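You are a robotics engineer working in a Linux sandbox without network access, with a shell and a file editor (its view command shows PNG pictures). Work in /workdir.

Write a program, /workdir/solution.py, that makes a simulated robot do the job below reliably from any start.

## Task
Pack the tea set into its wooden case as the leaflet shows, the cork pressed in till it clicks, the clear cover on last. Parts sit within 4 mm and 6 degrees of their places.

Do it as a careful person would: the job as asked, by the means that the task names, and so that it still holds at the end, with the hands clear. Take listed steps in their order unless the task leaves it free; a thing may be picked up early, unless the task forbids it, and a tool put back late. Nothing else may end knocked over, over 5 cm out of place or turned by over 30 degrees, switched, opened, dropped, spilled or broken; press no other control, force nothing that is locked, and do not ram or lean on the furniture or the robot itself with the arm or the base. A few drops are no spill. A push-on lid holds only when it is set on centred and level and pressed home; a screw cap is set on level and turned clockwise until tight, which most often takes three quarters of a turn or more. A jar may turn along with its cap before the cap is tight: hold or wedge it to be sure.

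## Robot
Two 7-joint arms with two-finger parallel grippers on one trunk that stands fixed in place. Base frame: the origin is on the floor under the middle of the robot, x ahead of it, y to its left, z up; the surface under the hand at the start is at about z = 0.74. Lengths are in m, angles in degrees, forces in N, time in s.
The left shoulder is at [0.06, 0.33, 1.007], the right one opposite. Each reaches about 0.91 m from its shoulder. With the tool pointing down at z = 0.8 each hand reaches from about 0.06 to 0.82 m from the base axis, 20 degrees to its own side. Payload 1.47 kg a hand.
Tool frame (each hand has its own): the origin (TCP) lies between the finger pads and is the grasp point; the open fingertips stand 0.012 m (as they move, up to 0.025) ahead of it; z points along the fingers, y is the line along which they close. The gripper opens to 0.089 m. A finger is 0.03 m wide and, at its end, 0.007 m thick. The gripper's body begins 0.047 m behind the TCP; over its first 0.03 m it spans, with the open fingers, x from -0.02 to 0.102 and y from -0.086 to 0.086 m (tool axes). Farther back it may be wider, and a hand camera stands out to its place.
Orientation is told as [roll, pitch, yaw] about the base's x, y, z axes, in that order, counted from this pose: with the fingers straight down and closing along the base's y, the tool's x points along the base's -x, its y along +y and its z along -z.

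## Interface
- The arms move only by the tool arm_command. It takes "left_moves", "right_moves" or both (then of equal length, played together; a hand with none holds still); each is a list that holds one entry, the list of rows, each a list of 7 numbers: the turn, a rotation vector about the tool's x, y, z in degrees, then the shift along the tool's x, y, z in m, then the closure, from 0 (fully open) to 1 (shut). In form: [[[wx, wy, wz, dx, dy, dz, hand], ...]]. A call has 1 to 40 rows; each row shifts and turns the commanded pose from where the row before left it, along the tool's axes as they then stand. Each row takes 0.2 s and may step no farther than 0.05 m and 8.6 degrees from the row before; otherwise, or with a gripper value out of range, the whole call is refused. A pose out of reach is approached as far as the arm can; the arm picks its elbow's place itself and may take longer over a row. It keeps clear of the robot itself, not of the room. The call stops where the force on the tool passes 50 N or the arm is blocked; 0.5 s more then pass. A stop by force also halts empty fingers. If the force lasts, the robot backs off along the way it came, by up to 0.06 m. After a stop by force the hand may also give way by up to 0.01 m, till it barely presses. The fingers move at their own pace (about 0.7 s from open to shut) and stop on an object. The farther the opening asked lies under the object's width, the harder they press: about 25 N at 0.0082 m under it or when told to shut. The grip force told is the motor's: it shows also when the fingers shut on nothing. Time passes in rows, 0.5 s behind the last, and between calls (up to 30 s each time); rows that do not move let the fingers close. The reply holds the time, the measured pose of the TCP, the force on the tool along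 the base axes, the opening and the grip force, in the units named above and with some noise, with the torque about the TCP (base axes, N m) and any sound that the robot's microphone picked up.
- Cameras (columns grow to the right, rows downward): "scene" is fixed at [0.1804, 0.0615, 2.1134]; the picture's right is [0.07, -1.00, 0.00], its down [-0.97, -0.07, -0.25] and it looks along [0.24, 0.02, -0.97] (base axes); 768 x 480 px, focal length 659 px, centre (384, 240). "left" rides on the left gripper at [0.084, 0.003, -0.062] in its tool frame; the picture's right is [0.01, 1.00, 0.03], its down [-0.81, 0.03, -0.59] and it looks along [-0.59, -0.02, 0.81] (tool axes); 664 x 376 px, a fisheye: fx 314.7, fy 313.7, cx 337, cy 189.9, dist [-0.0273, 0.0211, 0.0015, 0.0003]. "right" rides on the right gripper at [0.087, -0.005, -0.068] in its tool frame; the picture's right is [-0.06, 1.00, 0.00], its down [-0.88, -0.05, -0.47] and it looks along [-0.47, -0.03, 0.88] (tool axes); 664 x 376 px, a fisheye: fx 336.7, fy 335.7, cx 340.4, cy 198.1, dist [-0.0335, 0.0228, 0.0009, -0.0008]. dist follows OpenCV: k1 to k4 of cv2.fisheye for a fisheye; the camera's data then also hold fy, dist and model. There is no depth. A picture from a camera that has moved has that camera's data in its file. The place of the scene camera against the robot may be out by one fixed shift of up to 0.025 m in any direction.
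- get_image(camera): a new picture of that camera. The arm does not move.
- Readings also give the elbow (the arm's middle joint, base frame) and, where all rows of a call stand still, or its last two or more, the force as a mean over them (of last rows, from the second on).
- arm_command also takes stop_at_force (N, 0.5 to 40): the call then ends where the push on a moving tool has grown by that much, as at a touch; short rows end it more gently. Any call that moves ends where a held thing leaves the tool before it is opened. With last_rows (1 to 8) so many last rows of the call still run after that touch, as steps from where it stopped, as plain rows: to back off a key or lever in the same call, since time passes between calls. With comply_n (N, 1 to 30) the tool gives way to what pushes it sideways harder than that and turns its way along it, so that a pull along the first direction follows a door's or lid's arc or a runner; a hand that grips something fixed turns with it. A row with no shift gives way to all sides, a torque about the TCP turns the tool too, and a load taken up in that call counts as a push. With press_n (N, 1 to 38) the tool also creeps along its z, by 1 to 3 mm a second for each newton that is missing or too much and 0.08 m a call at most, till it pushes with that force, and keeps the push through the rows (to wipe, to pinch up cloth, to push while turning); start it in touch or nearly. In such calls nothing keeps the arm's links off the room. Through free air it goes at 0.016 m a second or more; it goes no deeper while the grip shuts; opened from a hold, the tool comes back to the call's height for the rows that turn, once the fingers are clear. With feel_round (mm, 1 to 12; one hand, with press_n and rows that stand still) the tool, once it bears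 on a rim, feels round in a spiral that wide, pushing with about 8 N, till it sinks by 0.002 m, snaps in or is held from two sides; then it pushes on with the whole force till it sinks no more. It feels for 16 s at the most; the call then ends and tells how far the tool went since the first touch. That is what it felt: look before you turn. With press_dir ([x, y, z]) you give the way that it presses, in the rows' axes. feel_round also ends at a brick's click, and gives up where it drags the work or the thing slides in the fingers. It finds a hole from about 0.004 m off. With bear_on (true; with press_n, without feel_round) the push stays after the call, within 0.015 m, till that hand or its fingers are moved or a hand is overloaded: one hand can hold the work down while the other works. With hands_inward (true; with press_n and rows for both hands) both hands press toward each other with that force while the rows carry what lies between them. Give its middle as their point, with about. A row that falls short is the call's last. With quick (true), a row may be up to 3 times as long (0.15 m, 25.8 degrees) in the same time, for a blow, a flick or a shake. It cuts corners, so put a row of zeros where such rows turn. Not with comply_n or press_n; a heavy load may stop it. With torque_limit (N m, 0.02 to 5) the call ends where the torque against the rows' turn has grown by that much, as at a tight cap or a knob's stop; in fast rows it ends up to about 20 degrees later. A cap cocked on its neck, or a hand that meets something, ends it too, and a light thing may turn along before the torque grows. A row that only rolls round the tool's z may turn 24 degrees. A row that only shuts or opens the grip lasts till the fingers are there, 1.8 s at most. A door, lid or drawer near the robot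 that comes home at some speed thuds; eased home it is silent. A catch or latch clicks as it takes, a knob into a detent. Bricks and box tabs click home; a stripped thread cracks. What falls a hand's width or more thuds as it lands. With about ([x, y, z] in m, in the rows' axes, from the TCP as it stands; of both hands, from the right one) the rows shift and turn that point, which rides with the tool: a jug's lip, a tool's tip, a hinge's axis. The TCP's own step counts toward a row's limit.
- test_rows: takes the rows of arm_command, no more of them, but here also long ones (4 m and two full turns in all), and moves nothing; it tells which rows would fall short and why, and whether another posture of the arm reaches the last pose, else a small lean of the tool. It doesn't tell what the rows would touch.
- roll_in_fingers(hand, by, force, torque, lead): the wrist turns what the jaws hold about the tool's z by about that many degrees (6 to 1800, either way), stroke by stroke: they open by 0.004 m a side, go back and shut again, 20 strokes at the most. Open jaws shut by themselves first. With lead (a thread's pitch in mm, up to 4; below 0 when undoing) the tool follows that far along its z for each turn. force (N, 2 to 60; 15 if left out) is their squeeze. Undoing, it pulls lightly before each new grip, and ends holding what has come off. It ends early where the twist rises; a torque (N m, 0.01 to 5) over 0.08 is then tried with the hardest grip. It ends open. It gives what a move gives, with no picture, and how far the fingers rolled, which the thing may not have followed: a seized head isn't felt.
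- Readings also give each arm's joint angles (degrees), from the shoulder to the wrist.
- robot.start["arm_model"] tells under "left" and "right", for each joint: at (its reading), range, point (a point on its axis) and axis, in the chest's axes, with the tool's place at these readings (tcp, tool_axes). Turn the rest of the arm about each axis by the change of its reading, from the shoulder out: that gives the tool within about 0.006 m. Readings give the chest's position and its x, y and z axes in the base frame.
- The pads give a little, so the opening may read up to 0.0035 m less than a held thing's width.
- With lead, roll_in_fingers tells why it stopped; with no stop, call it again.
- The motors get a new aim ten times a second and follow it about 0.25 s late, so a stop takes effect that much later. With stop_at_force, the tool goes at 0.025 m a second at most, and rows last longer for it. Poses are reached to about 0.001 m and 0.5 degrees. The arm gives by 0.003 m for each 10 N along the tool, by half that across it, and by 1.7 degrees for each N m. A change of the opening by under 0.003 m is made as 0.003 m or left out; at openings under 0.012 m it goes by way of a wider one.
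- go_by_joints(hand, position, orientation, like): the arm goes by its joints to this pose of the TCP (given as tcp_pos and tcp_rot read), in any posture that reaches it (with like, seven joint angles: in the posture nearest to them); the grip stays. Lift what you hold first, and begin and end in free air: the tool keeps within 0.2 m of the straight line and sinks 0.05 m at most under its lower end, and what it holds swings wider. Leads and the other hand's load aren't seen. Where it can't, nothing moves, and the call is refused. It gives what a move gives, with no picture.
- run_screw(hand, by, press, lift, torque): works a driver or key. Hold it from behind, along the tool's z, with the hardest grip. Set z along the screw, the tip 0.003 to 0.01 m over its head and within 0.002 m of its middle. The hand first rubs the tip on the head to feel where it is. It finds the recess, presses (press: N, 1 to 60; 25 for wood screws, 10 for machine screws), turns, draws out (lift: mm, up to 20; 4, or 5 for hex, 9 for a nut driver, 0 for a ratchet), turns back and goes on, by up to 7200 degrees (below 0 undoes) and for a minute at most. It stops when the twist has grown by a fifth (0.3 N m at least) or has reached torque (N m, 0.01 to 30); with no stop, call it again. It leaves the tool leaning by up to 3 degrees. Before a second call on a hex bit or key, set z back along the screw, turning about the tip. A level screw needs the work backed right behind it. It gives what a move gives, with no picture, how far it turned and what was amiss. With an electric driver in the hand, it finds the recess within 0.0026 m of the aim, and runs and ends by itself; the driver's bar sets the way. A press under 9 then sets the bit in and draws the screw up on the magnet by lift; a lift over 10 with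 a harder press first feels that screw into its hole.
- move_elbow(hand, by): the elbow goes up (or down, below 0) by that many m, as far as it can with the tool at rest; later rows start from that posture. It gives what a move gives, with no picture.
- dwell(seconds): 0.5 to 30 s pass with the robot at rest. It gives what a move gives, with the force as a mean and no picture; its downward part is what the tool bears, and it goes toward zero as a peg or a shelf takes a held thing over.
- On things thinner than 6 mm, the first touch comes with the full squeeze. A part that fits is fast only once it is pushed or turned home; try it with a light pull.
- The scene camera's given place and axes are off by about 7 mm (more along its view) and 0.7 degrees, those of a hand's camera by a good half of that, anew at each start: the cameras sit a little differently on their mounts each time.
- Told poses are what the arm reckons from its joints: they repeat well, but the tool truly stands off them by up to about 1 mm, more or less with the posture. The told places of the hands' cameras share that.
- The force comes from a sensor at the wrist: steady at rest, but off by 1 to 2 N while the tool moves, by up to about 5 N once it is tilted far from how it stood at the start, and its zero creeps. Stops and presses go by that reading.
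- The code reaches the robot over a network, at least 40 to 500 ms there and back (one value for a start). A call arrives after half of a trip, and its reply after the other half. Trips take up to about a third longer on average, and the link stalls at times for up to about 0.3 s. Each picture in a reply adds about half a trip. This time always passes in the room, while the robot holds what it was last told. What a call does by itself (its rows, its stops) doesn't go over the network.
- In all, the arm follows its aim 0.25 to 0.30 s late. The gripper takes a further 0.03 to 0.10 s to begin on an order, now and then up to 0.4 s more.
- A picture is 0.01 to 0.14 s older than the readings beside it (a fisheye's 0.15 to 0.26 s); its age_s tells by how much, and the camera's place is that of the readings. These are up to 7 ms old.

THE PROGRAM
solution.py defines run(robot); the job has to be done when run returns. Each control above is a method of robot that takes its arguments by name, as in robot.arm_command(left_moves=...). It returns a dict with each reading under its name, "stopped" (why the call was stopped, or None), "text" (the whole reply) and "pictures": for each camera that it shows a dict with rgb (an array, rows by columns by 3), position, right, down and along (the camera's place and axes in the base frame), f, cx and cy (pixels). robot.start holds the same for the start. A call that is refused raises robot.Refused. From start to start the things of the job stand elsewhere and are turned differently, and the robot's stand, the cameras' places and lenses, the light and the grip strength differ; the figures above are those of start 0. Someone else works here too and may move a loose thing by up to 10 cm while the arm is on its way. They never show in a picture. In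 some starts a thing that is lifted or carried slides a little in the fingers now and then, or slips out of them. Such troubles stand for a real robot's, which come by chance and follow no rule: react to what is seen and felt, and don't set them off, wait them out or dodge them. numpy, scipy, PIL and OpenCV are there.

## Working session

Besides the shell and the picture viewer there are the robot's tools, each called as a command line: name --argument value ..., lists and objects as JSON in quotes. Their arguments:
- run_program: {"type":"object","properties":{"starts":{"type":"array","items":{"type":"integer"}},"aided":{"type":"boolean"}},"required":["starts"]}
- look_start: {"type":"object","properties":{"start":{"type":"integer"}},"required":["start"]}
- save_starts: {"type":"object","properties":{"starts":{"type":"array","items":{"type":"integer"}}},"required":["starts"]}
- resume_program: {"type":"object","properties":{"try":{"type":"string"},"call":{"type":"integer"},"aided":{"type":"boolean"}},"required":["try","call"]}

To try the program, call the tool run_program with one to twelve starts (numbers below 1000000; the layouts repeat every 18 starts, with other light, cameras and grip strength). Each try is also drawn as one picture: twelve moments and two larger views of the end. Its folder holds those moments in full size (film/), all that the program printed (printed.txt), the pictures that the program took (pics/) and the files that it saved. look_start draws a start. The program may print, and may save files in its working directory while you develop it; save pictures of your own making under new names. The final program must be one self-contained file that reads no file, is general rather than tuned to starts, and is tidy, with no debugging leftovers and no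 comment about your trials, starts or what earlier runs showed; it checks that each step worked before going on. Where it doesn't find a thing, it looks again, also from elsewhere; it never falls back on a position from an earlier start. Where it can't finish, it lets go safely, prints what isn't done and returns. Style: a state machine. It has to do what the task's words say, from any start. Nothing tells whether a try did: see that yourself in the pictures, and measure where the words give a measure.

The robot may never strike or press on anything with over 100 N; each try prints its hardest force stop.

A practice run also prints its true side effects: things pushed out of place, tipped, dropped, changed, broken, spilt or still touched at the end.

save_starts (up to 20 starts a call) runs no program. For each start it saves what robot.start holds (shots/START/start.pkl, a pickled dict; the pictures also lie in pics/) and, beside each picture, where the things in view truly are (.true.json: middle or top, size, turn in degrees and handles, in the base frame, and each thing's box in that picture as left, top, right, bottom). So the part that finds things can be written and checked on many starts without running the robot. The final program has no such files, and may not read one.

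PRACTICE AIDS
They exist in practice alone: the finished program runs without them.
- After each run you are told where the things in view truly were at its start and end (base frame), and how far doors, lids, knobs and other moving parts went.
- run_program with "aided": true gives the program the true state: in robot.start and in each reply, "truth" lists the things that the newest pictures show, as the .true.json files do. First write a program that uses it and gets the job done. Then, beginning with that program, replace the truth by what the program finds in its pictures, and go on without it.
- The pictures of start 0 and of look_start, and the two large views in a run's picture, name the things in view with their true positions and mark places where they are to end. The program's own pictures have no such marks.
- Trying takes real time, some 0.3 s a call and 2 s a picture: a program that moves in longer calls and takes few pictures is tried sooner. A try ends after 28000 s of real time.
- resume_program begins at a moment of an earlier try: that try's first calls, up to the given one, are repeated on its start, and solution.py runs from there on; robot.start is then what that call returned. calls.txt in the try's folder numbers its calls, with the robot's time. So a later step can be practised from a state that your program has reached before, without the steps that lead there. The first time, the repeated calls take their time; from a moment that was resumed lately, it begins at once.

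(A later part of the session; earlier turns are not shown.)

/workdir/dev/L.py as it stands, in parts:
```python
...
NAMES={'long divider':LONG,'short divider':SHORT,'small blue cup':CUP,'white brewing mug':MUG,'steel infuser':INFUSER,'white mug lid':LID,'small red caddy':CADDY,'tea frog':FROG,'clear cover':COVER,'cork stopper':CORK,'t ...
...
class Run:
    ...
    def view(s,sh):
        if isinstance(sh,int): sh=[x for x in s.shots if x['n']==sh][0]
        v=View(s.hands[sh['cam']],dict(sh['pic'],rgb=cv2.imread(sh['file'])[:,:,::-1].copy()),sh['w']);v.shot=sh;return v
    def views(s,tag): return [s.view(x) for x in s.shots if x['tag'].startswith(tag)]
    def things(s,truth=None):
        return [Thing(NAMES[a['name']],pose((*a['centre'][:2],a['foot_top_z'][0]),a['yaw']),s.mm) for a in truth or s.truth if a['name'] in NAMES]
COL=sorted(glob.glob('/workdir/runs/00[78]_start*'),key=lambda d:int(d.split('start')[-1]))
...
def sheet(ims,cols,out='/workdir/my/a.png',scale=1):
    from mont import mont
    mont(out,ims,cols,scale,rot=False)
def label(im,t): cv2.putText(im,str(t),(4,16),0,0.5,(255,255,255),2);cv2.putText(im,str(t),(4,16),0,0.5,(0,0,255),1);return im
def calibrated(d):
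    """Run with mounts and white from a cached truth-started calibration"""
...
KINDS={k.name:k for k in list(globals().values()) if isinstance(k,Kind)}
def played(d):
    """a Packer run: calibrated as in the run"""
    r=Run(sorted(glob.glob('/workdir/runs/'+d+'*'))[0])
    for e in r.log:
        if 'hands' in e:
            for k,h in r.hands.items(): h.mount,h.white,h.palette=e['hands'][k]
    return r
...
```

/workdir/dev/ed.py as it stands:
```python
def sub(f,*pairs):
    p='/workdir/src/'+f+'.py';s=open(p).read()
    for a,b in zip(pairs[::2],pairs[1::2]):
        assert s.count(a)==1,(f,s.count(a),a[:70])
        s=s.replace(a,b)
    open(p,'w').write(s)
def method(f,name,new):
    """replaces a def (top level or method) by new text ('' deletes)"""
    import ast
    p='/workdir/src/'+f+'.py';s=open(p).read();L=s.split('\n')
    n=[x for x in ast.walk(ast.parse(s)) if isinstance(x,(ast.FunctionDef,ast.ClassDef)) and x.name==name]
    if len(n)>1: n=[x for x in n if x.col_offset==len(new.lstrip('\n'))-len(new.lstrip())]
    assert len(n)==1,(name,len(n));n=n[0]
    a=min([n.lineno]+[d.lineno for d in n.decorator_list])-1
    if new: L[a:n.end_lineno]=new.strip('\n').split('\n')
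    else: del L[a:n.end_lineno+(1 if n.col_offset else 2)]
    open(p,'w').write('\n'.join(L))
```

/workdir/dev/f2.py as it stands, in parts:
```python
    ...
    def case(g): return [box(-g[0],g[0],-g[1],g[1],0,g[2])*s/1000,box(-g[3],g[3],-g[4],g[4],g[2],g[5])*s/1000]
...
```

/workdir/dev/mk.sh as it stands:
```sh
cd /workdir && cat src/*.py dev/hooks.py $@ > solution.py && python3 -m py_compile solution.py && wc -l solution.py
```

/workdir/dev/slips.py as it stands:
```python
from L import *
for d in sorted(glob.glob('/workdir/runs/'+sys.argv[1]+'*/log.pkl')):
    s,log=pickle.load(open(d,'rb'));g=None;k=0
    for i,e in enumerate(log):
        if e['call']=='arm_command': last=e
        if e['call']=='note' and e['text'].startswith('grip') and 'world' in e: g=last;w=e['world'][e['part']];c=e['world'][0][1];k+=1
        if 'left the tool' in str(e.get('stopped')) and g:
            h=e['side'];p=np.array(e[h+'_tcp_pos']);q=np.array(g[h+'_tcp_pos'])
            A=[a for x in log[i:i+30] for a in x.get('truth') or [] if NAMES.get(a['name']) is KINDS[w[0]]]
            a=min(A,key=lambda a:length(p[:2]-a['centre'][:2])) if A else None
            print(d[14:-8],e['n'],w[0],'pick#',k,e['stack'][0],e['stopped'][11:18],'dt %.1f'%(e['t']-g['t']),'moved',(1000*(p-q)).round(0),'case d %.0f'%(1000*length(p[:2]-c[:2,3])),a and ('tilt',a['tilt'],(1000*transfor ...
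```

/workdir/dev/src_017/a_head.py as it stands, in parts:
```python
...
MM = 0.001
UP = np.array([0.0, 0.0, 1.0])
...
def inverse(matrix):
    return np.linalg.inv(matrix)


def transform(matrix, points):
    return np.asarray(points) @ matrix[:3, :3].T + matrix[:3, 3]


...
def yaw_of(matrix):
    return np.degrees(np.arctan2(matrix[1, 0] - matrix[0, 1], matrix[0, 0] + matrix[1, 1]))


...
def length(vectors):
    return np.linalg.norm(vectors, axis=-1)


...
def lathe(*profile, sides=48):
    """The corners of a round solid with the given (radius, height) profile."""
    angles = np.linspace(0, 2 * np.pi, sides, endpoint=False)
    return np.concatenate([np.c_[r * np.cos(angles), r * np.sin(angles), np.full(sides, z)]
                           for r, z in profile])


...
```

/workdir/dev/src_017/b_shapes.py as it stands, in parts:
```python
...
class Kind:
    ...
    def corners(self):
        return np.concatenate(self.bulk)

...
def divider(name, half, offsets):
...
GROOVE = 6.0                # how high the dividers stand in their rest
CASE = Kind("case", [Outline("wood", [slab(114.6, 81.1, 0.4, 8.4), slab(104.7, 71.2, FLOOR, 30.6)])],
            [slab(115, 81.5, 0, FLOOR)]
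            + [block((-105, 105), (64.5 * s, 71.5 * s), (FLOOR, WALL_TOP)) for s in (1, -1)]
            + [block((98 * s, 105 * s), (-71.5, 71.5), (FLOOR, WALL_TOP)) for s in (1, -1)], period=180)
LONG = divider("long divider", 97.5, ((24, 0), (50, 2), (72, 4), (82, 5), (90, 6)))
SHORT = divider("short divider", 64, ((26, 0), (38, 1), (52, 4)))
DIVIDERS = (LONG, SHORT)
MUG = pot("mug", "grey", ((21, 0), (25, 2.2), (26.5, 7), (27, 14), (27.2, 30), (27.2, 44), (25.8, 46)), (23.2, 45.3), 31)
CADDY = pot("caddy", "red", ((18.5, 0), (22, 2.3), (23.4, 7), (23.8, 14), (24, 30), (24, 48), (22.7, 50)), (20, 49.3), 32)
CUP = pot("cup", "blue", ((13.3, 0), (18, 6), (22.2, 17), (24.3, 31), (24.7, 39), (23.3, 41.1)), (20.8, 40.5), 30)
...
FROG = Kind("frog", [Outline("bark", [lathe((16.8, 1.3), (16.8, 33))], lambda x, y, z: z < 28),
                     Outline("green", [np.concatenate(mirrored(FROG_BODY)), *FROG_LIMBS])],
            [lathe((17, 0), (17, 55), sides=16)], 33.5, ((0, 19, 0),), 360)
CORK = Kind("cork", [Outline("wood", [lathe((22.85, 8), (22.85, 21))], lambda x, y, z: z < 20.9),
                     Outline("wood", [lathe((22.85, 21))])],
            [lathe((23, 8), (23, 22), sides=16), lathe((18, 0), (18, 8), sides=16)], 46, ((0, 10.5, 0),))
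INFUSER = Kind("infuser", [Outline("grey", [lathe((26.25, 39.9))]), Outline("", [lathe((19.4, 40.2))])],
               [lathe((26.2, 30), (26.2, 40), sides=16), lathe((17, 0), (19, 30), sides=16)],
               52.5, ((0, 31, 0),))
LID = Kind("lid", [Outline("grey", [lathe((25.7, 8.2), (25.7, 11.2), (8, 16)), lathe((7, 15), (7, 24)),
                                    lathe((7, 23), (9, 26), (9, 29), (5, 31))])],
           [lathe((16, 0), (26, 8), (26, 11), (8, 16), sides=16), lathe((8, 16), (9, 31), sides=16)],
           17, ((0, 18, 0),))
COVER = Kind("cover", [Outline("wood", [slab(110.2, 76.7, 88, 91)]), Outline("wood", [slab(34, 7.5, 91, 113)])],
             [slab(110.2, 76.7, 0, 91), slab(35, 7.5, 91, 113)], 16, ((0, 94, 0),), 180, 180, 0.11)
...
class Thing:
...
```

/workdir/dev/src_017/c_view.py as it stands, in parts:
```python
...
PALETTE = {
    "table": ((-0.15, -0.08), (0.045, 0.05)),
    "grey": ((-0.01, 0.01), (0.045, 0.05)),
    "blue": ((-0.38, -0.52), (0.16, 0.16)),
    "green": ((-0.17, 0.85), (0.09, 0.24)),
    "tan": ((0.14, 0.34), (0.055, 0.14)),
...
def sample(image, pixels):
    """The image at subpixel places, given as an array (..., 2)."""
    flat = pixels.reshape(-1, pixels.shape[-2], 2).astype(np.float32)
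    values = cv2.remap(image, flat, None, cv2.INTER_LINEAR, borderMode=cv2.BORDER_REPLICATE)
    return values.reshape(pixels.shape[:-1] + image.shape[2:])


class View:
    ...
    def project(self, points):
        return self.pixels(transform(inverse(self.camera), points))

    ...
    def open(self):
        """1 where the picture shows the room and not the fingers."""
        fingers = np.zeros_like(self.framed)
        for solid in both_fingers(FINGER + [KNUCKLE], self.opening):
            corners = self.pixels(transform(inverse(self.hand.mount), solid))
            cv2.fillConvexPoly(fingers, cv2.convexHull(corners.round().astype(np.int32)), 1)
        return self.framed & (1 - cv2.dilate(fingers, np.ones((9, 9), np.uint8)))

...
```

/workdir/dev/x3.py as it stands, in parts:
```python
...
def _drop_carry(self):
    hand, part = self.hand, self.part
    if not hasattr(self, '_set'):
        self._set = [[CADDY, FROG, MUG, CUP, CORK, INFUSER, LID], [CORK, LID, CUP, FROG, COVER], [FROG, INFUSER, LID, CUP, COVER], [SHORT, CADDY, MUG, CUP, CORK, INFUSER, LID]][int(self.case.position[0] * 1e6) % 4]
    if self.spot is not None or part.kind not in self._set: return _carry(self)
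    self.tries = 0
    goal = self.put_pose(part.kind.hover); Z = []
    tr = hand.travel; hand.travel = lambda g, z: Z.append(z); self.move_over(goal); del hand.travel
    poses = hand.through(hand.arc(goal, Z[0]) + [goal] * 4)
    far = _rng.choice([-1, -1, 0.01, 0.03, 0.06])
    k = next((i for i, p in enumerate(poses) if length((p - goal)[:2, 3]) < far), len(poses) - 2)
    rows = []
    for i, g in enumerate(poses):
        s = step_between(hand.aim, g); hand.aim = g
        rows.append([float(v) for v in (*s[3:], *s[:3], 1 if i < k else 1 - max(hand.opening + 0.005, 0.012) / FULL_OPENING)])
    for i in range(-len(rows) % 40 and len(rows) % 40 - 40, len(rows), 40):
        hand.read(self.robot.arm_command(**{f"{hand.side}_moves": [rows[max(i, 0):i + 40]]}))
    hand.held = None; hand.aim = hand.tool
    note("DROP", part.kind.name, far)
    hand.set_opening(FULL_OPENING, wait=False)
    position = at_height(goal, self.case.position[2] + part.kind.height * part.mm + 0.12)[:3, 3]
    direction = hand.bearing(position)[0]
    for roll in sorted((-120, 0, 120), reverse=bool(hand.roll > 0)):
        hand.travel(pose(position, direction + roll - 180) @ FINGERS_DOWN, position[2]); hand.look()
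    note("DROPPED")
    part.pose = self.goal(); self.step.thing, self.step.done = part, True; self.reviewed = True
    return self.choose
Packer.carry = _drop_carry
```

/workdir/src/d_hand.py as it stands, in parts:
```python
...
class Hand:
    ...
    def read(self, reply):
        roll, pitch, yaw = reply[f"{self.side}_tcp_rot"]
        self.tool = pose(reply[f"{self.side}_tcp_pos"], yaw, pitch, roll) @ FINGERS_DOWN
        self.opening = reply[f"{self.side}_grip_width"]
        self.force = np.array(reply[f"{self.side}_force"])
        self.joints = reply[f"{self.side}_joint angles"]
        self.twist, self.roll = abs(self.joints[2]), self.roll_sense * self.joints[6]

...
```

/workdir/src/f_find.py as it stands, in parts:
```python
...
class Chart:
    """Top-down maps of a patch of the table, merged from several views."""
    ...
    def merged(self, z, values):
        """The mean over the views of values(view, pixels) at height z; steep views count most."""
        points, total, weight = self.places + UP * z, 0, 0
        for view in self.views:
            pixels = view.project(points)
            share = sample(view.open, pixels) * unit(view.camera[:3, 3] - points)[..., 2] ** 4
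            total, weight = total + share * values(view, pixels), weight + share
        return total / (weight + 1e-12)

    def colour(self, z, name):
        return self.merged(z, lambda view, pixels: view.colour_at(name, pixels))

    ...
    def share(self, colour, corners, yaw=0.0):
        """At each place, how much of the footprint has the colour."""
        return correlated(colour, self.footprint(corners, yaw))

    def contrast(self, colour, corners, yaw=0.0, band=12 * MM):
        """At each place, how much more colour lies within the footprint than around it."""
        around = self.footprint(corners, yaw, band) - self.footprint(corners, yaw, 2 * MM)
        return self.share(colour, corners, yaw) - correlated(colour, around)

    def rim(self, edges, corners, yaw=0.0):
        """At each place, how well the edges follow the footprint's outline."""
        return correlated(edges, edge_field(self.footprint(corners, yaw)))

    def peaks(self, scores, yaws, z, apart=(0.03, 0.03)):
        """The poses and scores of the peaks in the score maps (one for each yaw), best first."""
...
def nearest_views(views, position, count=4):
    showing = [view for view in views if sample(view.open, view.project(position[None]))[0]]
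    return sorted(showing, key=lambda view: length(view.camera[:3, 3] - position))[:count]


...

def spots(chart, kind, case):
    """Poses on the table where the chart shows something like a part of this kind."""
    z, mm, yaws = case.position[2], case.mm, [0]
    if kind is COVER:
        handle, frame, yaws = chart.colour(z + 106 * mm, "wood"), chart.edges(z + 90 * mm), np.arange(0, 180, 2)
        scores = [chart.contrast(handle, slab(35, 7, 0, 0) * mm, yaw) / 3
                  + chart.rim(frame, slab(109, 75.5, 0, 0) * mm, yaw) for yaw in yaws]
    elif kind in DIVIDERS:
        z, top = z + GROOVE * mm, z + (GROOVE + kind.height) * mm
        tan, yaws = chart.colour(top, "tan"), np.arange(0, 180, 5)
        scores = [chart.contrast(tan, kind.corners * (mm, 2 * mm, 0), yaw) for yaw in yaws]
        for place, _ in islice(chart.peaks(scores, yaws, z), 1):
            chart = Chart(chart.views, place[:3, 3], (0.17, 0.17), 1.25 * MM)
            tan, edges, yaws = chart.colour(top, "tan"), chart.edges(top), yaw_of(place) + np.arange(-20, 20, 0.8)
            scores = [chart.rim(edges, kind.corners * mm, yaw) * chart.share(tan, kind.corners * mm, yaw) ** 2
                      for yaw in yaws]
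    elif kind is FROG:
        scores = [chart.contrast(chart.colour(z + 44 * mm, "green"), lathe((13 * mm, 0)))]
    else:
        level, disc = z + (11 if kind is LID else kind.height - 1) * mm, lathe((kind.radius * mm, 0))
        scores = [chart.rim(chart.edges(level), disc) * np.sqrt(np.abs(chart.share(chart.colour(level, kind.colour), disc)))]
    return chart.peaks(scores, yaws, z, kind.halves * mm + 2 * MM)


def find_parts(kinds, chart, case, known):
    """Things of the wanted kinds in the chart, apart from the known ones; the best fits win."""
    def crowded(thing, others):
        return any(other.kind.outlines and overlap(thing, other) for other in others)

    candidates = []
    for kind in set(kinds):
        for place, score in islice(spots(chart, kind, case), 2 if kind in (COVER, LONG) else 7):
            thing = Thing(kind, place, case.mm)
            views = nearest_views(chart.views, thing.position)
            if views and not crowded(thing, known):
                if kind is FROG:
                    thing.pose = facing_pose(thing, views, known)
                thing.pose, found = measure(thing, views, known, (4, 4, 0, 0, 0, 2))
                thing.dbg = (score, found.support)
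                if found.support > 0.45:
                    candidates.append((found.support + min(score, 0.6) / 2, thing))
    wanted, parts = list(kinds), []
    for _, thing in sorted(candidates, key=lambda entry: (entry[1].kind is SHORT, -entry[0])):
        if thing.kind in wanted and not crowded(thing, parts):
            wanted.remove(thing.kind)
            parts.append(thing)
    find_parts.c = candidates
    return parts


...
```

View /workdir/my/a.png

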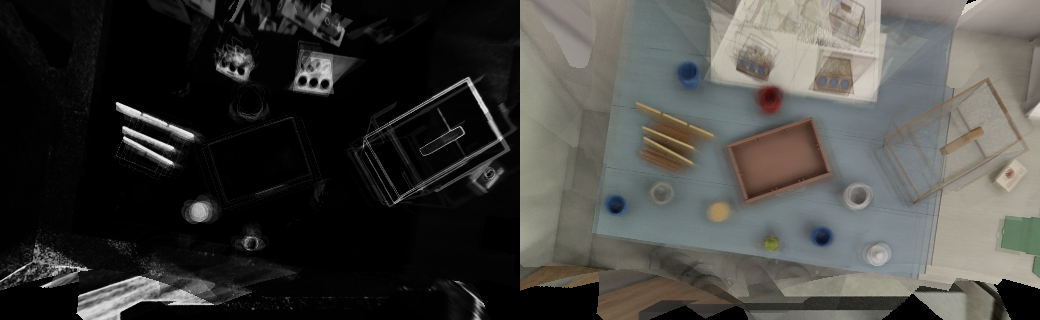

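```bash
cd /workdir/dev && python3 - <<'E'
from ed import *
sub('f_find','''    elif kind in DIVIDERS:
        z, top = z + GROOVE * mm, z + (GROOVE + kind.height) * mm
        tan, yaws = chart.colour(top, "tan"), np.arange(0, 180, 5)
        scores = [chart.contrast(tan, kind.corners * (mm, 2 * mm, 0), yaw) for yaw in yaws]
        for place, _ in islice(chart.peaks(scores, yaws, z), 1):
            chart = Chart(chart.views, place[:3, 3], (0.17, 0.17), 1.25 * MM)
            tan, edges, yaws = chart.colour(top, "tan"), chart.edges(top), yaw_of(place) + np.arange(-20, 20, 0.8)
            scores = [chart.rim(edges, kind.corners * mm, yaw) * chart.share(tan, kind.corners * mm, yaw) ** 2
                      for yaw in yaws]
''','''    elif kind in DIVIDERS:
        return sorted(divider_spots(chart, kind.corners * mm, z + GROOVE * mm), key=lambda spot: -spot[1])
''','''def spots(chart''','''def divider_spots(chart, corners, z):
    """Looks closely at the places with tan lines for the top edge of a standing divider."""
    top = z + corners[:, 2].max()
    tan, yaws = chart.colour(top, "tan"), np.arange(0, 180, 5)
    lines = chart.peaks([chart.contrast(tan, corners * (1, 2, 0), yaw) for yaw in yaws], yaws, z, (0.12, 0.09))
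    for place, _ in islice(lines, 5):
        patch = Chart(nearest_views(chart.views, place[:3, 3], 8), place[:3, 3], (0.19, 0.19), 1.25 * MM)
        tan, edges, turns = patch.colour(top, "tan"), patch.edges(top), yaw_of(place) + np.arange(-20, 20, 0.8)
        scores = [patch.rim(edges, corners, yaw) * patch.share(tan, corners, yaw) ** 2 for yaw in turns]
        yield from islice(patch.peaks(scores, turns, z, corners.max(axis=0)[:2] + 2 * MM), 5)


def spots(chart''','2 if kind in (COVER, LONG) else 7','{COVER: 2, SHORT: 14}.get(kind, 7)',
'points, total, weight = self.places + UP * z, 0, 0','points, total, weight = self.places + UP * z, np.zeros(self.places.shape[:2]), 0')
E
cat > t21.py <<'E'
from L import *
def surveyed(pats):
  for d in sorted(sum((glob.glob('/workdir/runs/'+p+'*/log.pkl') for p in pats),[])):
    d=d[:-8]
    if d in COL: r=calibrated(d);V=r.views('survey')
    else:
        r=played(d.split('/')[-1]);k,p,mm=[e for e in r.log if e.get('world')][0]['world'][0];r.case=Thing(CASE,p,mm);V=[r.view(s) for s in r.shots[:16]]
        for h in r.hands.values(): h.palette=dict(h.palette,tan=PALETTE['tan'],red=PALETTE['red'])
    yield r,V
if __name__=='__main__':
  for r,V in surveyed(sys.argv[1].split(',')):
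    t0=time.time();f=find_parts([LONG,SHORT,SHORT],Chart(V,r.case.position,(0.4,0.65),2.5*MM),r.case,[r.case]);T=r.things()
    err=lambda x:min(1000*length((x.position-t.position)[:2]) for t in T if t.kind in DIVIDERS)
    print(r.n,' '.join('%.0f/%.2f'%(err(x),x.dbg[1]) for x in f),'false',['%.2f/%.2f'%x.dbg for _,x in find_parts.c if err(x)>80][:3],'%.0fs'%(time.time()-t0))
E
python3 t21.py 019,018_start3 & python3 t21.py 018_start2,016 ; wait; python3 - <<'E'
import pickle,numpy as np
s,l=pickle.load(open('/workdir/runs/019_start41/log.pkl','rb'));m=s['arm_model']['left']
for k,v in m.items(): print(k,np.round(v,3).tolist() if k!='note' else v)
E
```

```text
19 0/0.96 1/0.99 1/0.98 false ['0.24/0.46', '0.24/0.54', '0.22/0.55'] 18s
22 1/0.94 1/1.00 1/0.99 false ['0.28/0.45', '0.27/0.48'] 18s
23 1/0.96 1/1.00 1/0.98 false ['0.22/0.47'] 17s
24 2/0.91 2/0.99 1/0.98 false [] 19s
25 0/0.92 0/0.98 0/0.95 false ['0.26/0.45'] 17s
3 0/0.87 0/0.97 0/0.94 false [] 18s
26 1/0.95 0/0.99 0/0.99 false [] 17s
27 1/0.84 1/0.81 1/0.78 false ['0.29/0.55', '0.28/0.58', '0.28/0.69'] 17s
28 1/0.92 0/0.98 1/0.97 false ['0.19/0.65'] 17s
29 1/0.98 1/1.00 0/0.98 false [] 17s
30 2/0.94 1/1.00 0/0.99 false ['0.32/0.52', '0.24/0.49', '0.20/0.58'] 17s
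31 1/0.96 1/0.98 0/0.96 false ['0.35/0.69', '0.30/0.75', '0.32/0.46'] 18s
32 1/0.92 1/0.98 0/0.97 false [] 15s
33 1/0.93 1/0.98 0/0.98 false ['0.32/0.65', '0.29/0.70'] 19s
34 1/0.91 0/0.99 1/0.96 false [] 15s
35 0/0.98 1/0.97 1/0.96 false ['0.31/0.46', '0.23/0.52', '0.43/0.48'] 15s
32 1/0.93 0/0.98 0/0.97 false [] 15s
34 1/0.91 0/0.99 1/0.96 false ['0.18/0.54'] 15s
36 0/0.94 1/0.98 0/0.97 false ['0.38/0.64', '0.34/0.50', '0.30/0.55'] 16s
38 0/0.94 1/1.00 1/0.95 false ['0.24/0.59'] 15s
40 1/0.95 0/1.00 0/0.99 false ['0.16/0.68'] 16s
41 0/0.97 0/0.98 0/0.98 false ['0.42/0.48', '0.33/0.53', '0.24/0.54'] 17s
at [81.34, -48.34, -43.18, 121.81, -30.88, 96.43, -134.48]
range [[-175.0, 175.0], [-116.0, 118.0], [-175.0, 175.0], [-3.0, 181.0], [-175.0, 175.0], [-95.0, 178.0], [-175.0, 175.0]]
point [[0.06, 0.33, 0.0], [0.06, 0.33, 0.0], [0.027, 0.546, 0.195], [0.066, 0.527, 0.223], [0.328, 0.317, 0.328], [0.328, 0.317, 0.328], [0.381, 0.263, 0.231]]
axis [[0.0, 0.0, -1.0], [0.989, 0.151, 0.0], [0.113, -0.739, -0.665], [0.652, 0.56, -0.511], [-0.696, 0.709, -0.113], [0.714, 0.701, -0.001], [0.0, 0.002, 1.0]]Traceback (most recent call last):
  File "<stdin>", line 3, in <module>
    return _wrapfunc(a, 'round', decimals=decimals, out=out)
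    return _wrapit(obj, method, *args, **kwds)
    result = getattr(arr, method)(*args, **kwds)
numpy._core._exceptions._UFuncOutputCastingError: Cannot cast ufunc 'multiply' output from dtype('float64') to dtype('bool') with casting rule 'same_kind'
```

```bash
cd /workdir/dev && cat > key.py <<'E'
import pickle,sys
print('_STARTS = {'+', '.join('%d: %s'%(n,list(map(float,(lambda s:[*s['left_tcp_pos'],*s['right_tcp_pos'],s['pictures']['left']['f']/1000])(pickle.load(open(f'/workdir/shots/{n}/start.pkl','rb')))))) for n in range(58))+'}')
print("def _number(robot): s = robot.start; return min(_STARTS, key=lambda n: length(np.r_[s['left_tcp_pos'], s['right_tcp_pos'], s['pictures']['left']['f'] / 1000] - _STARTS[n]))")
E
python3 key.py > xk.py; python3 - <<'E'
import re
s=open('/workdir/dev/x3.py').read()
s=re.sub(r'self._set = \[\[.*','self._set = {36: [CADDY, FROG, MUG, CUP, CORK, INFUSER, LID], 34: [CORK, LID, CUP, FROG, COVER], 40: [FROG, INFUSER, LID, CUP, COVER], 38: [LID, CUP, COVER], 41: [LONG, SHORT, CADDY, MUG, CUP, FROG, CORK, INFUSER, LID, COVER]}[_number(self.robot)]',s)
s=s.replace("    return self.choose\nPacker","    return self.finish if COVER not in self._set and self.step is self.steps[-2] else self.choose\nPacker")
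open('/workdir/dev/x3.py','w').write(s)
E
sh mk.sh dev/xk.py dev/x3.py
```

```text
1639 solution.py
```

run_program --starts '[34,36,38,40,41]' --aided true

```text
start 34: the program ran to its end; ended at 606 s after 322 calls; force stops 0; side effects: none; picture: runs/020_start34/film.png
truly, at the start (base frame, m): long divider middle [0.461, 0.53, 0.764], turned -41.0 degrees; short divider middle [0.414, 0.489, 0.764], turned 129.0 degrees; short divider middle [0.447, 0.516, 0.764], turned 129.0 degrees; small blue cup middle [0.408, 0.655, 0.765], turned 165.0 degrees; small blue cup middle [0.29, 0.285, 0.765], turned -97.0 degrees; small blue cup middle [0.317, 0.565, 0.765], turned -93.0 degrees; white brewing mug middle [0.332, 0.154, 0.767], turned -67.0 degrees; steel infuser middle [0.439, -0.121, 0.764], turned -120.0 degrees; white mug lid middle [0.372, 0.074, 0.759], turned 110.0 degrees; small red caddy middle [0.602, 0.056, 0.768], turned -110.0 degrees; tea frog middle [0.278, 0.451, 0.77], turned -74.0 degrees; clear cover middle [0.613, -0.126, 0.798], turned 167.0 degrees; cork stopper middle [0.419, -0.05, 0.755], turned -73.0 degrees; divider rest middle [0.447, 0.516, 0.751], turned -51.0 degrees; tea set case middle [0.49, 0.247, 0.759], turned -136.0 degrees; leaflet middle [0.744, 0.306, 0.877], turned -78.0 degrees
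truly, at the end (base frame, m): long divider middle [0.489, 0.247, 0.767], turned -136.0 degrees; short divider middle [0.466, 0.225, 0.767], turned 134.0 degrees; short divider middle [0.512, 0.269, 0.767], turned 134.0 degrees; small blue cup middle [0.512, 0.303, 0.773], turned 123.0 degrees; small blue cup middle [0.456, 0.283, 0.789], turned -129.0 degrees; small blue cup middle [0.392, 0.313, 0.765], turned -98.0 degrees; white brewing mug middle [0.557, 0.27, 0.775], turned -39.0 degrees; steel infuser middle [0.556, 0.271, 0.787], turned -76.0 degrees; white mug lid middle [0.521, 0.22, 0.768], turned -162.0 degrees; small red caddy middle [0.466, 0.181, 0.777], turned -111.0 degrees; tea frog middle [0.476, 0.26, 0.769], turned -39.0 degrees; clear cover middle [0.478, 0.258, 0.817], turned -136.0 degrees; cork stopper middle [0.467, 0.181, 0.805], turned -49.0 degrees; divider rest middle [0.447, 0.516, 0.751], turned -51.0 degrees; green mailer left front ear middle [0.466, -0.497, 0.746], turned to -0.0 degrees (shut 90.0, open 0.0); green mailer front wall middle [0.487, -0.602, 0.746], turned to 0.0 degrees (shut 90.0, open 0.0)
truly, parts that move: green mailer left front ear turns from 90 (shut) to 0 (open) degrees: -0 at the start, -0 to -0 on the way, -0 at the end; green mailer front wall turns from 90 (shut) to 0 (open) degrees: 0 at the start, 0 to 0 on the way, 0 at the end; green mailer left inner wall turns from 90 (shut) to 0 (open) degrees: -0 at the start, -0 to -0 on the way, -0 at the end; green mailer left wall top turns from 90 (shut) to 0 (open) degrees: -0 at the start, -0 to -0 on the way, -0 at the end
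The tea set is packed.

start 36: the program ran to its end; ended at 602 s after 290 calls; force stops 0; side effects: none; picture: runs/020_start36/film.png
truly, at the start (base frame, m): long divider middle [0.718, 0.432, 0.759], turned -82.0 degrees; short divider middle [0.622, 0.404, 0.759], turned 97.0 degrees; short divider middle [0.645, 0.423, 0.759], turned 99.0 degrees; small blue cup middle [0.642, 0.305, 0.76], turned 48.0 degrees; small blue cup middle [0.4, -0.094, 0.76], turned -153.0 degrees; small blue cup middle [0.475, -0.173, 0.76], turned 92.0 degrees; white brewing mug middle [0.425, -0.216, 0.762], turned 172.0 degrees; steel infuser middle [0.526, 0.401, 0.759], turned -149.0 degrees; white mug lid middle [0.549, 0.307, 0.755], turned 66.0 degrees; small red caddy middle [0.436, 0.13, 0.764], turned -102.0 degrees; tea frog middle [0.431, 0.023, 0.766], turned -156.0 degrees; clear cover middle [0.63, -0.137, 0.794], turned -81.0 degrees; cork stopper middle [0.478, 0.288, 0.751], turned 72.0 degrees; tea set case middle [0.607, 0.131, 0.755], turned -97.0 degrees; divider rest middle [0.664, 0.41, 0.747], turned -83.0 degrees
truly, at the end (base frame, m): long divider middle [0.609, 0.132, 0.762], turned -97.0 degrees; short divider middle [0.605, 0.1, 0.762], turned 173.0 degrees; short divider middle [0.613, 0.164, 0.762], turned -7.0 degrees; small blue cup middle [0.579, 0.072, 0.769], turned 5.0 degrees; small blue cup middle [0.587, 0.127, 0.783], turned -110.0 degrees; small blue cup middle [0.588, 0.196, 0.769], turned 121.0 degrees; white brewing mug middle [0.652, 0.189, 0.782], turned 122.0 degrees; steel infuser middle [0.836, 0.335, 0.759], turned -77.0 degrees; white mug lid middle [0.564, 0.273, 0.755], turned -179.0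 degrees; small red caddy middle [0.632, 0.066, 0.773], turned -95.0 degrees; tea frog middle [0.64, 0.128, 0.775], turned -98.0 degrees; clear cover middle [0.63, -0.137, 0.794], turned -81.0 degrees; cork stopper middle [0.569, 0.147, 0.768], turned 138.0 degrees; green mailer left front ear middle [0.357, -0.582, 0.742], turned to -0.0 degrees (shut 90.0, open 0.0); green mailer left inner wall middle [0.448, -0.503, 0.742], turned to -0.0 degrees (shut 90.0, open 0.0); green mailer left wall top middle [0.445, -0.539, 0.742], turned to -0.0 degrees (shut 90.0, open 0.0)
truly, parts that move: green mailer left front ear turns from 90 (shut) to 0 (open) degrees: -0 at the start, -0 to -0 on the way, -0 at the end; green mailer left inner wall turns from 90 (shut) to 0 (open) degrees: -0 at the start, -0 to -0 on the way, -0 at the end; green mailer left wall top turns from 90 (shut) to 0 (open) degrees: -0 at the start, -0 to -0 on the way, -0 at the end
Setback in pick: the part slipped out of the fingers.
Not done: cover.

start 38: the program ran to its end; ended at 584 s after 328 calls; force stops 0; side effects: none; picture: runs/020_start38/film.png
truly, at the start (base frame, m): long divider middle [0.49, 0.572, 0.754], turned -60.0 degrees; short divider middle [0.436, 0.538, 0.754], turned -61.0 degrees; short divider middle [0.473, 0.558, 0.754], turned 119.0 degrees; small blue cup middle [0.452, 0.412, 0.754], turned -131.0 degrees; small blue cup middle [0.297, 0.283, 0.754], turned 105.0 degrees; small blue cup middle [0.365, 0.027, 0.754], turned -161.0 degrees; white brewing mug middle [0.306, 0.423, 0.756], turned 23.0 degrees; steel infuser middle [0.387, -0.148, 0.754], turned -170.0 degrees; white mug lid middle [0.411, -0.059, 0.749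], turned -41.0 degrees; small red caddy middle [0.343, 0.59, 0.758], turned -49.0 degrees; tea frog middle [0.33, 0.156, 0.76], turned -20.0 degrees; clear cover middle [0.582, -0.132, 0.787], turned 89.0 degrees; cork stopper middle [0.659, 0.2, 0.745], turned 120.0 degrees; tea set case middle [0.483, 0.238, 0.749], turned -52.0 degrees
truly, at the end (base frame, m): long divider middle [0.484, 0.236, 0.756], turned -51.0 degrees; short divider middle [0.503, 0.212, 0.756], turned -142.0 degrees; short divider middle [0.464, 0.26, 0.756], turned 39.0 degrees; small blue cup middle [0.388, 0.431, 0.754], turned -159.0 degrees; small blue cup middle [0.468, 0.217, 0.763], turned 33.0 degrees; small blue cup middle [0.503, 0.168, 0.763], turned -128.0 degrees; white brewing mug middle [0.469, 0.304, 0.765], turned 2.0 degrees; steel infuser middle [0.471, 0.304, 0.777], turned -116.0 degrees; white mug lid middle [0.472, 0.304, 0.804], turned -8.0 degrees; small red caddy middle [0.548, 0.208, 0.767], turned -100.0 degrees; tea frog middle [0.508, 0.255, 0.769], turned -56.0 degrees; clear cover middle [0.484, 0.235, 0.796], turned 129.0 degrees; cork stopper middle [0.548, 0.208, 0.793], turned 145.0 degrees; green mailer left front ear middle [0.398, -0.512, 0.737], turned to -0.0 degrees (shut 90.0, open 0.0); green mailer left wall top middle [0.475, -0.452, 0.737], turned to -0.0 degrees (shut 90.0, open 0.0); green mailer left outer wall middle [0.479, -0.489, 0.737], turned to -0.0 degrees (shut 90.0, open 0.0)
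truly, parts that move: green mailer left front ear turns from 90 (shut) to 0 (open) degrees: -0 at the start, -0 to -0 on the way, -0 at the end; green mailer left wall top turns from 90 (shut) to 0 (open) degrees: -0 at the start, -0 to -0 on the way, -0 at the end; green mailer left inner wall turns from 90 (shut) to 0 (open) degrees: -0 at the start, -0 to -0 on the way, -0 at the end; green mailer left outer wall turns from 90 (shut) to 0 (open) degrees: -0 at the start, -0 to -0 on the way, -0 at the end; green mailer front wall turns from 90 (shut) to 0 (open) degrees: 0 at the start, 0 to 0 on the way, 0 at the end
Setback in pick: the fingers met something at the long divider.
The tea set is packed.

start 40: the program ran to its end; ended at 585 s after 299 calls; force stops 0; side effects: none; picture: runs/020_start40/film.png
truly, at the start (base frame, m): long divider middle [0.408, 0.534, 0.766], turned -62.0 degrees; short divider middle [0.344, 0.496, 0.766], turned 119.0 degrees; short divider middle [0.385, 0.519, 0.766], turned 119.0 degrees; small blue cup middle [0.573, 0.091, 0.767], turned 82.0 degrees; small blue cup middle [0.408, 0.086, 0.767], turned 124.0 degrees; small blue cup middle [0.266, 0.64, 0.767], turned 55.0 degrees; white brewing mug middle [0.495, 0.041, 0.77], turned -60.0 degrees; steel infuser middle [0.263, 0.459, 0.766], turned 142.0 degrees; white mug lid middle [0.321, 0.012, 0.762], turned -35.0 degrees; small red caddy middle [0.346, 0.179, 0.772], turned 27.0 degrees; tea frog middle [0.313, 0.347, 0.774], turned -109.0 degrees; clear cover middle [0.634, -0.128, 0.804], turned 11.0 degrees; cork stopper middle [0.611, 0.334, 0.757], turned 60.0 degrees; divider rest middle [0.385, 0.519, 0.753], turned -61.0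 degrees; tea set case middle [0.473, 0.282, 0.762], turned -74.0 degrees
truly, at the end (base frame, m): 
truly, parts that move: green mailer left front ear turns from 90 (shut) to 0 (open) degrees: -0 at the start, -0 to -0 on the way, -0 at the end; green mailer front wall turns from 90 (shut) to 0 (open) degrees: 0 at the start, 0 to 0 on the way, 0 at the end; green mailer left inner wall turns from 90 (shut) to 0 (open) degrees: -0 at the start, -0 to -0 on the way, -0 at the end; green mailer left wall top turns from 90 (shut) to 0 (open) degrees: -0 at the start, -0 to -0 on the way, -0 at the end; green mailer left outer wall turns from 90 (shut) to 0 (open) degrees: -0 at the start, -0 to -0 on the way, -0 at the end
The tea set is packed.

start 41: the program ran to its end; ended at 579 s after 270 calls; force stops 0; side effects: none; picture: runs/020_start41/film.png
truly, at the start (base frame, m): long divider middle [0.663, 0.336, 0.761], turned -113.0 degrees; short divider middle [0.586, 0.353, 0.761], turned 62.0 degrees; short divider middle [0.617, 0.353, 0.761], turned 68.0 degrees; small blue cup middle [0.774, 0.302, 0.762], turned 46.0 degrees; small blue cup middle [0.37, -0.031, 0.762], turned -17.0 degrees; small blue cup middle [0.447, 0.482, 0.762], turned 154.0 degrees; white brewing mug middle [0.47, -0.12, 0.764], turned -4.0 degrees; steel infuser middle [0.477, 0.368, 0.761], turned 88.0 degrees; white mug lid middle [0.322, -0.175, 0.756], turned -155.0 degrees; small red caddy middle [0.709, 0.098, 0.766], turned -169.0 degrees; tea frog middle [0.353, 0.095, 0.769], turned 173.0 degrees; clear cover middle [0.584, -0.327, 0.8], turned -60.0 degrees; cork stopper middle [0.433, 0.228, 0.751], turned -32.0 degrees; tea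 set case middle [0.563, 0.075, 0.756], turned -72.0 degrees; divider rest middle [0.617, 0.353, 0.747], turned -112.0 degrees; leaflet middle [0.851, 0.027, 0.872], turned -98.0 degrees
truly, at the end (base frame, m): long divider middle [0.599, 0.13, 0.77], turned -73.0 degrees; short divider middle [0.604, 0.076, 0.769], turned 29.0 degrees; short divider middle [0.559, 0.16, 0.773], turned 14.0 degrees; small blue cup middle [0.498, 0.12, 0.775], turned -141.0 degrees; small blue cup middle [0.548, -0.017, 0.772], turned -44.0 degrees; small blue cup middle [0.533, 0.027, 0.771], turned 80.0 degrees; white brewing mug middle [0.596, 0.018, 0.778], turned 7.0 degrees; steel infuser middle [0.515, 0.306, 0.764], turned -10.0 degrees; white mug lid middle [0.556, 0.12, 0.766], turned -71.0 degrees; small red caddy middle [0.726, 0.056, 0.765], turned -55.0 degrees; tea frog middle [0.518, 0.079, 0.767], turned -96.0 degrees; clear cover middle [0.609, -0.019, 0.83], turned -66.0 degrees; cork stopper middle [0.57, 0.062, 0.784], turned -104.0 degrees; green mailer left inner wall middle [0.374, -0.544, 0.741], turned to -0.0 degrees (shut 90.0, open 0.0); green mailer left wall top middle [0.369, -0.58, 0.741], turned to -0.0 degrees (shut 90.0, open 0.0); green mailer left front ear middle [0.28, -0.619, 0.741], turned to -0.0 degrees (shut 90.0, open 0.0)
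truly, parts that move: green mailer left inner wall turns from 90 (shut) to 0 (open) degrees: -0 at the start, -0 to -0 on the way, -0 at the end; green mailer left wall top turns from 90 (shut) to 0 (open) degrees: -0 at the start, -0 to -0 on the way, -0 at the end; green mailer left outer wall turns from 90 (shut) to 0 (open) degrees: -0 at the start, -0 to -0 on the way, -0 at the end; green mailer left front ear turns from 90 (shut) to 0 (open) degrees: -0 at the start, -0 to -0 on the way, -0 at the end; green mailer left lid wing turns from 90 (shut) to 0 (open) degrees: 0 at the start, 0 to 0 on the way, 0 at the end; green mailer back wall turns from 90 (shut) to 0 (open) degrees: -0 at the start, -0 to -0 on the way, -0 at the end; green mailer left back ear turns from 90 (shut) to 0 (open) degrees: 0 at the start, 0 to 0 on the way, 0 at the end
Setback in pick: the part slipped out of the fingers.
The tea set is packed.
```

```bash
cd /workdir/dev && python3 slips.py 020; python3 lg.py '020_start[34][80]' 'push|check.*cork|TROUBLE|STOP' | cut -c1-130; cat > drops.py <<'E'
from L import *
def drops(pat='020'):
  for d in sorted(glob.glob('/workdir/runs/'+pat+'*/log.pkl')):
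    r=played(d.split('/')[-2]);before=[];S=[]
    for e in r.log:
        if e['call']=='note' and e['text'].startswith('DROP '): far=e['text'].split()[-1];S=[];prev=list(before)
        if e['call']=='get_image': S.append(e);before+=e.get('truth') or []
        if e['call']=='note' and e['text']=='DROPPED':
            T=[Thing(KINDS[a],p,mm) for a,p,mm in e['world']];p=T[e['part']]
            A=[a for s in S for a in s['truth'] if NAMES.get(a['name']) is p.kind]
            a=max(A[::-1],key=lambda a:min(length(np.array(a['centre'])-b['centre']) for b in prev if b['name']==a['name'])) if A else None
            yield r,[s['n'] for s in S],T,p,a,far
if __name__=='__main__':
  ims=[];R=[]
  for r,N,T,p,a,far in drops():
    R.append('%s far %s: '%(p.kind.name,far)+(('tilt %d off %s'%(a['tilt'],(1000*transform(inverse(T[0].pose),a['centre'])).round().astype(int))) if a else 'unseen'))
    if a:
        v=max((r.view(n) for n in N),key=lambda v:sample(v.open,v.project(a['centre']+lathe((0.03,0)))).mean());c=v.project(np.array([a['centre']]))[0];k=2.6 if p.kind in(COVER,LONG,SHORT) else 1.2
        ims.append(label((255*(cv2.resize(cv2.getRectSubPix(v.rgb,(int(130*k),int(130*k)),(float(c[0]),float(c[1]))),(150,150))[::-1,::-1,::-1]/255.)**.7).astype(np.uint8).copy(),'%d %s %d'%(r.n,p.kind.name[:3],a['tilt'])))
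  print('; '.join(sorted(R)));sheet(ims,8)
E
python3 drops.py | sed 's/  */ /g'
```

```text
020_start36 87 short divider pick# 2 pick row 5 ( dt 1.4 moved [-0. -1. 30.] case d 248 ('tilt', 0, array([-272.,  -18.,   18.]))
== 020_start38
52 TROUBLE pick the fingers met something at the long divider long divider 
220 state check cork  
225 push [-1. 0.3 -3. ] [549. 208.6 828.4] [0.1 -0.4 4.8] False  
226 push [-1.9 0.4 -6. ] [549.1 208.5 828.3] [-0.8 0.6 10.1] False  
227 push [-3.1 1. -9. ] [548.9 208.5 828.2] [0 -0.4 14.1] False  
228 push [-4. 1.2 -12. ] [549. 208.4 828. ] [-2.5 0.3 19.8] False  
229 push [-5.9 1.6 -15. ] [548.7 208.3 828.1] [-0.1 -0.6 22.9] False  
230 push [-6.8 1.7 -18. ] [548.3 208.4 827.1] [-1.8 0.1 27. ] True  
231 pushed [548.5 208.4 828.1] [-0.1 -0.1 0.3] True  
== 020_start40
194 state check cork  
199 push [-1. 0.2 -3. ] [526.7 228.4 846.7] [-0.3 -0.2 5.8] False  
200 push [-2.1 0.4 -6. ] [526.7 228.3 846.6] [-0.3 0.8 10.2] False  
201 push [-3.2 0.9 -9. ] [526.7 228.2 846.5] [0.1 -0.7 14.2] False  
202 push [-4.2 0.9 -12. ] [526.6 228.2 846.4] [0 0.1 18.6] False  
203 push [-5.2 1.1 -15. ] [526.3 228.6 845.4] [-0.7 0.6 22.2] True  
204 pushed [525.9 228.6 846. ] [0.1 -0.1 0.6] True  
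caddy far -1.0: tilt 0 off [62 30 32]; caddy far 0.03: tilt 90 off [ 69 148 24]; cork far -1.0: tilt 0 off [63 31 60]; cork far 0.01: tilt 42 off [36 36 51]; cork far 0.03: tilt 19 off [ -6 -40 23]; cover far -1.0: tilt 0 off [ 1 -2 60]; cover far -1.0: tilt 8 off [ 0 -16 72]; cover far 0.01: unseen; cover far 0.06: tilt 14 off [103 14 89]; cup far -1.0: tilt 0 off [ 65 -27 27]; cup far -1.0: tilt 0 off [-61 -29 28]; cup far -1.0: tilt 6 off [ 83 -45 32]; cup far 0.01: unseen; cup far 0.03: tilt 0 off [ 63 -23 28]; cup far 0.03: tilt 0 off [-56 -24 28]; cup far 0.03: tilt 20 off [ 11 -22 62]; cup far 0.03: tilt 53 off [ 8 -23 44]; cup far 0.03: tilt 59 off [-60 -38 38]; cup far 0.03: tilt 79 off [ 5 -25 27]; cup far 0.03: tilt 79 off [ -6 -52 45]; cup far 0.06: tilt 180 off [-212 46 18]; cup far 0.06: tilt 79 off [ 24 -115 20]; cup far 0.06: tilt 79 off [-78 -29 31]; cup far 0.06: unseen; frog far -1.0: tilt 0 off [ 1 31 34]; frog far -1.0: tilt 0 off [ 1 35 37]; frog far -1.0: tilt 90 off [-34 -37 26]; frog far 0.06: tilt 90 off [ 0 -24 24]; infuser far 0.01: tilt 15 off [-94 32 57]; infuser far 0.03: tilt 0 off [-228 202 18]; infuser far 0.06: tilt 180 off [-146 83 20]; lid far -1.0: tilt 0 off [-60 32 68]; lid far 0.01: tilt 135 off [-134 -61 14]; lid far 0.01: tilt 135 off [-4 42 23]; lid far 0.01: tilt 23 off [-41 0 30]; lid far 0.03: tilt 0 off [-46 30 73]; long divider far 0.06: tilt 72 off [-42 58 30]; mug far 0.06: tilt 140 off [-64 31 41]; mug far 0.06: tilt 17 off [57 -7 39]; short divider far -1.0: tilt 90 off [19 11 24]; short divider far 0.03: tilt 92 off [-45 28 29]Traceback (most recent call last):
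  File "/workdir/dev/slips.py", line 8, in <module>
    h=e['side'];p=np.array(e[h+'_tcp_pos']);q=np.array(g[h+'_tcp_pos'])
      ~^^^^^^^^
KeyError: 'side'
```

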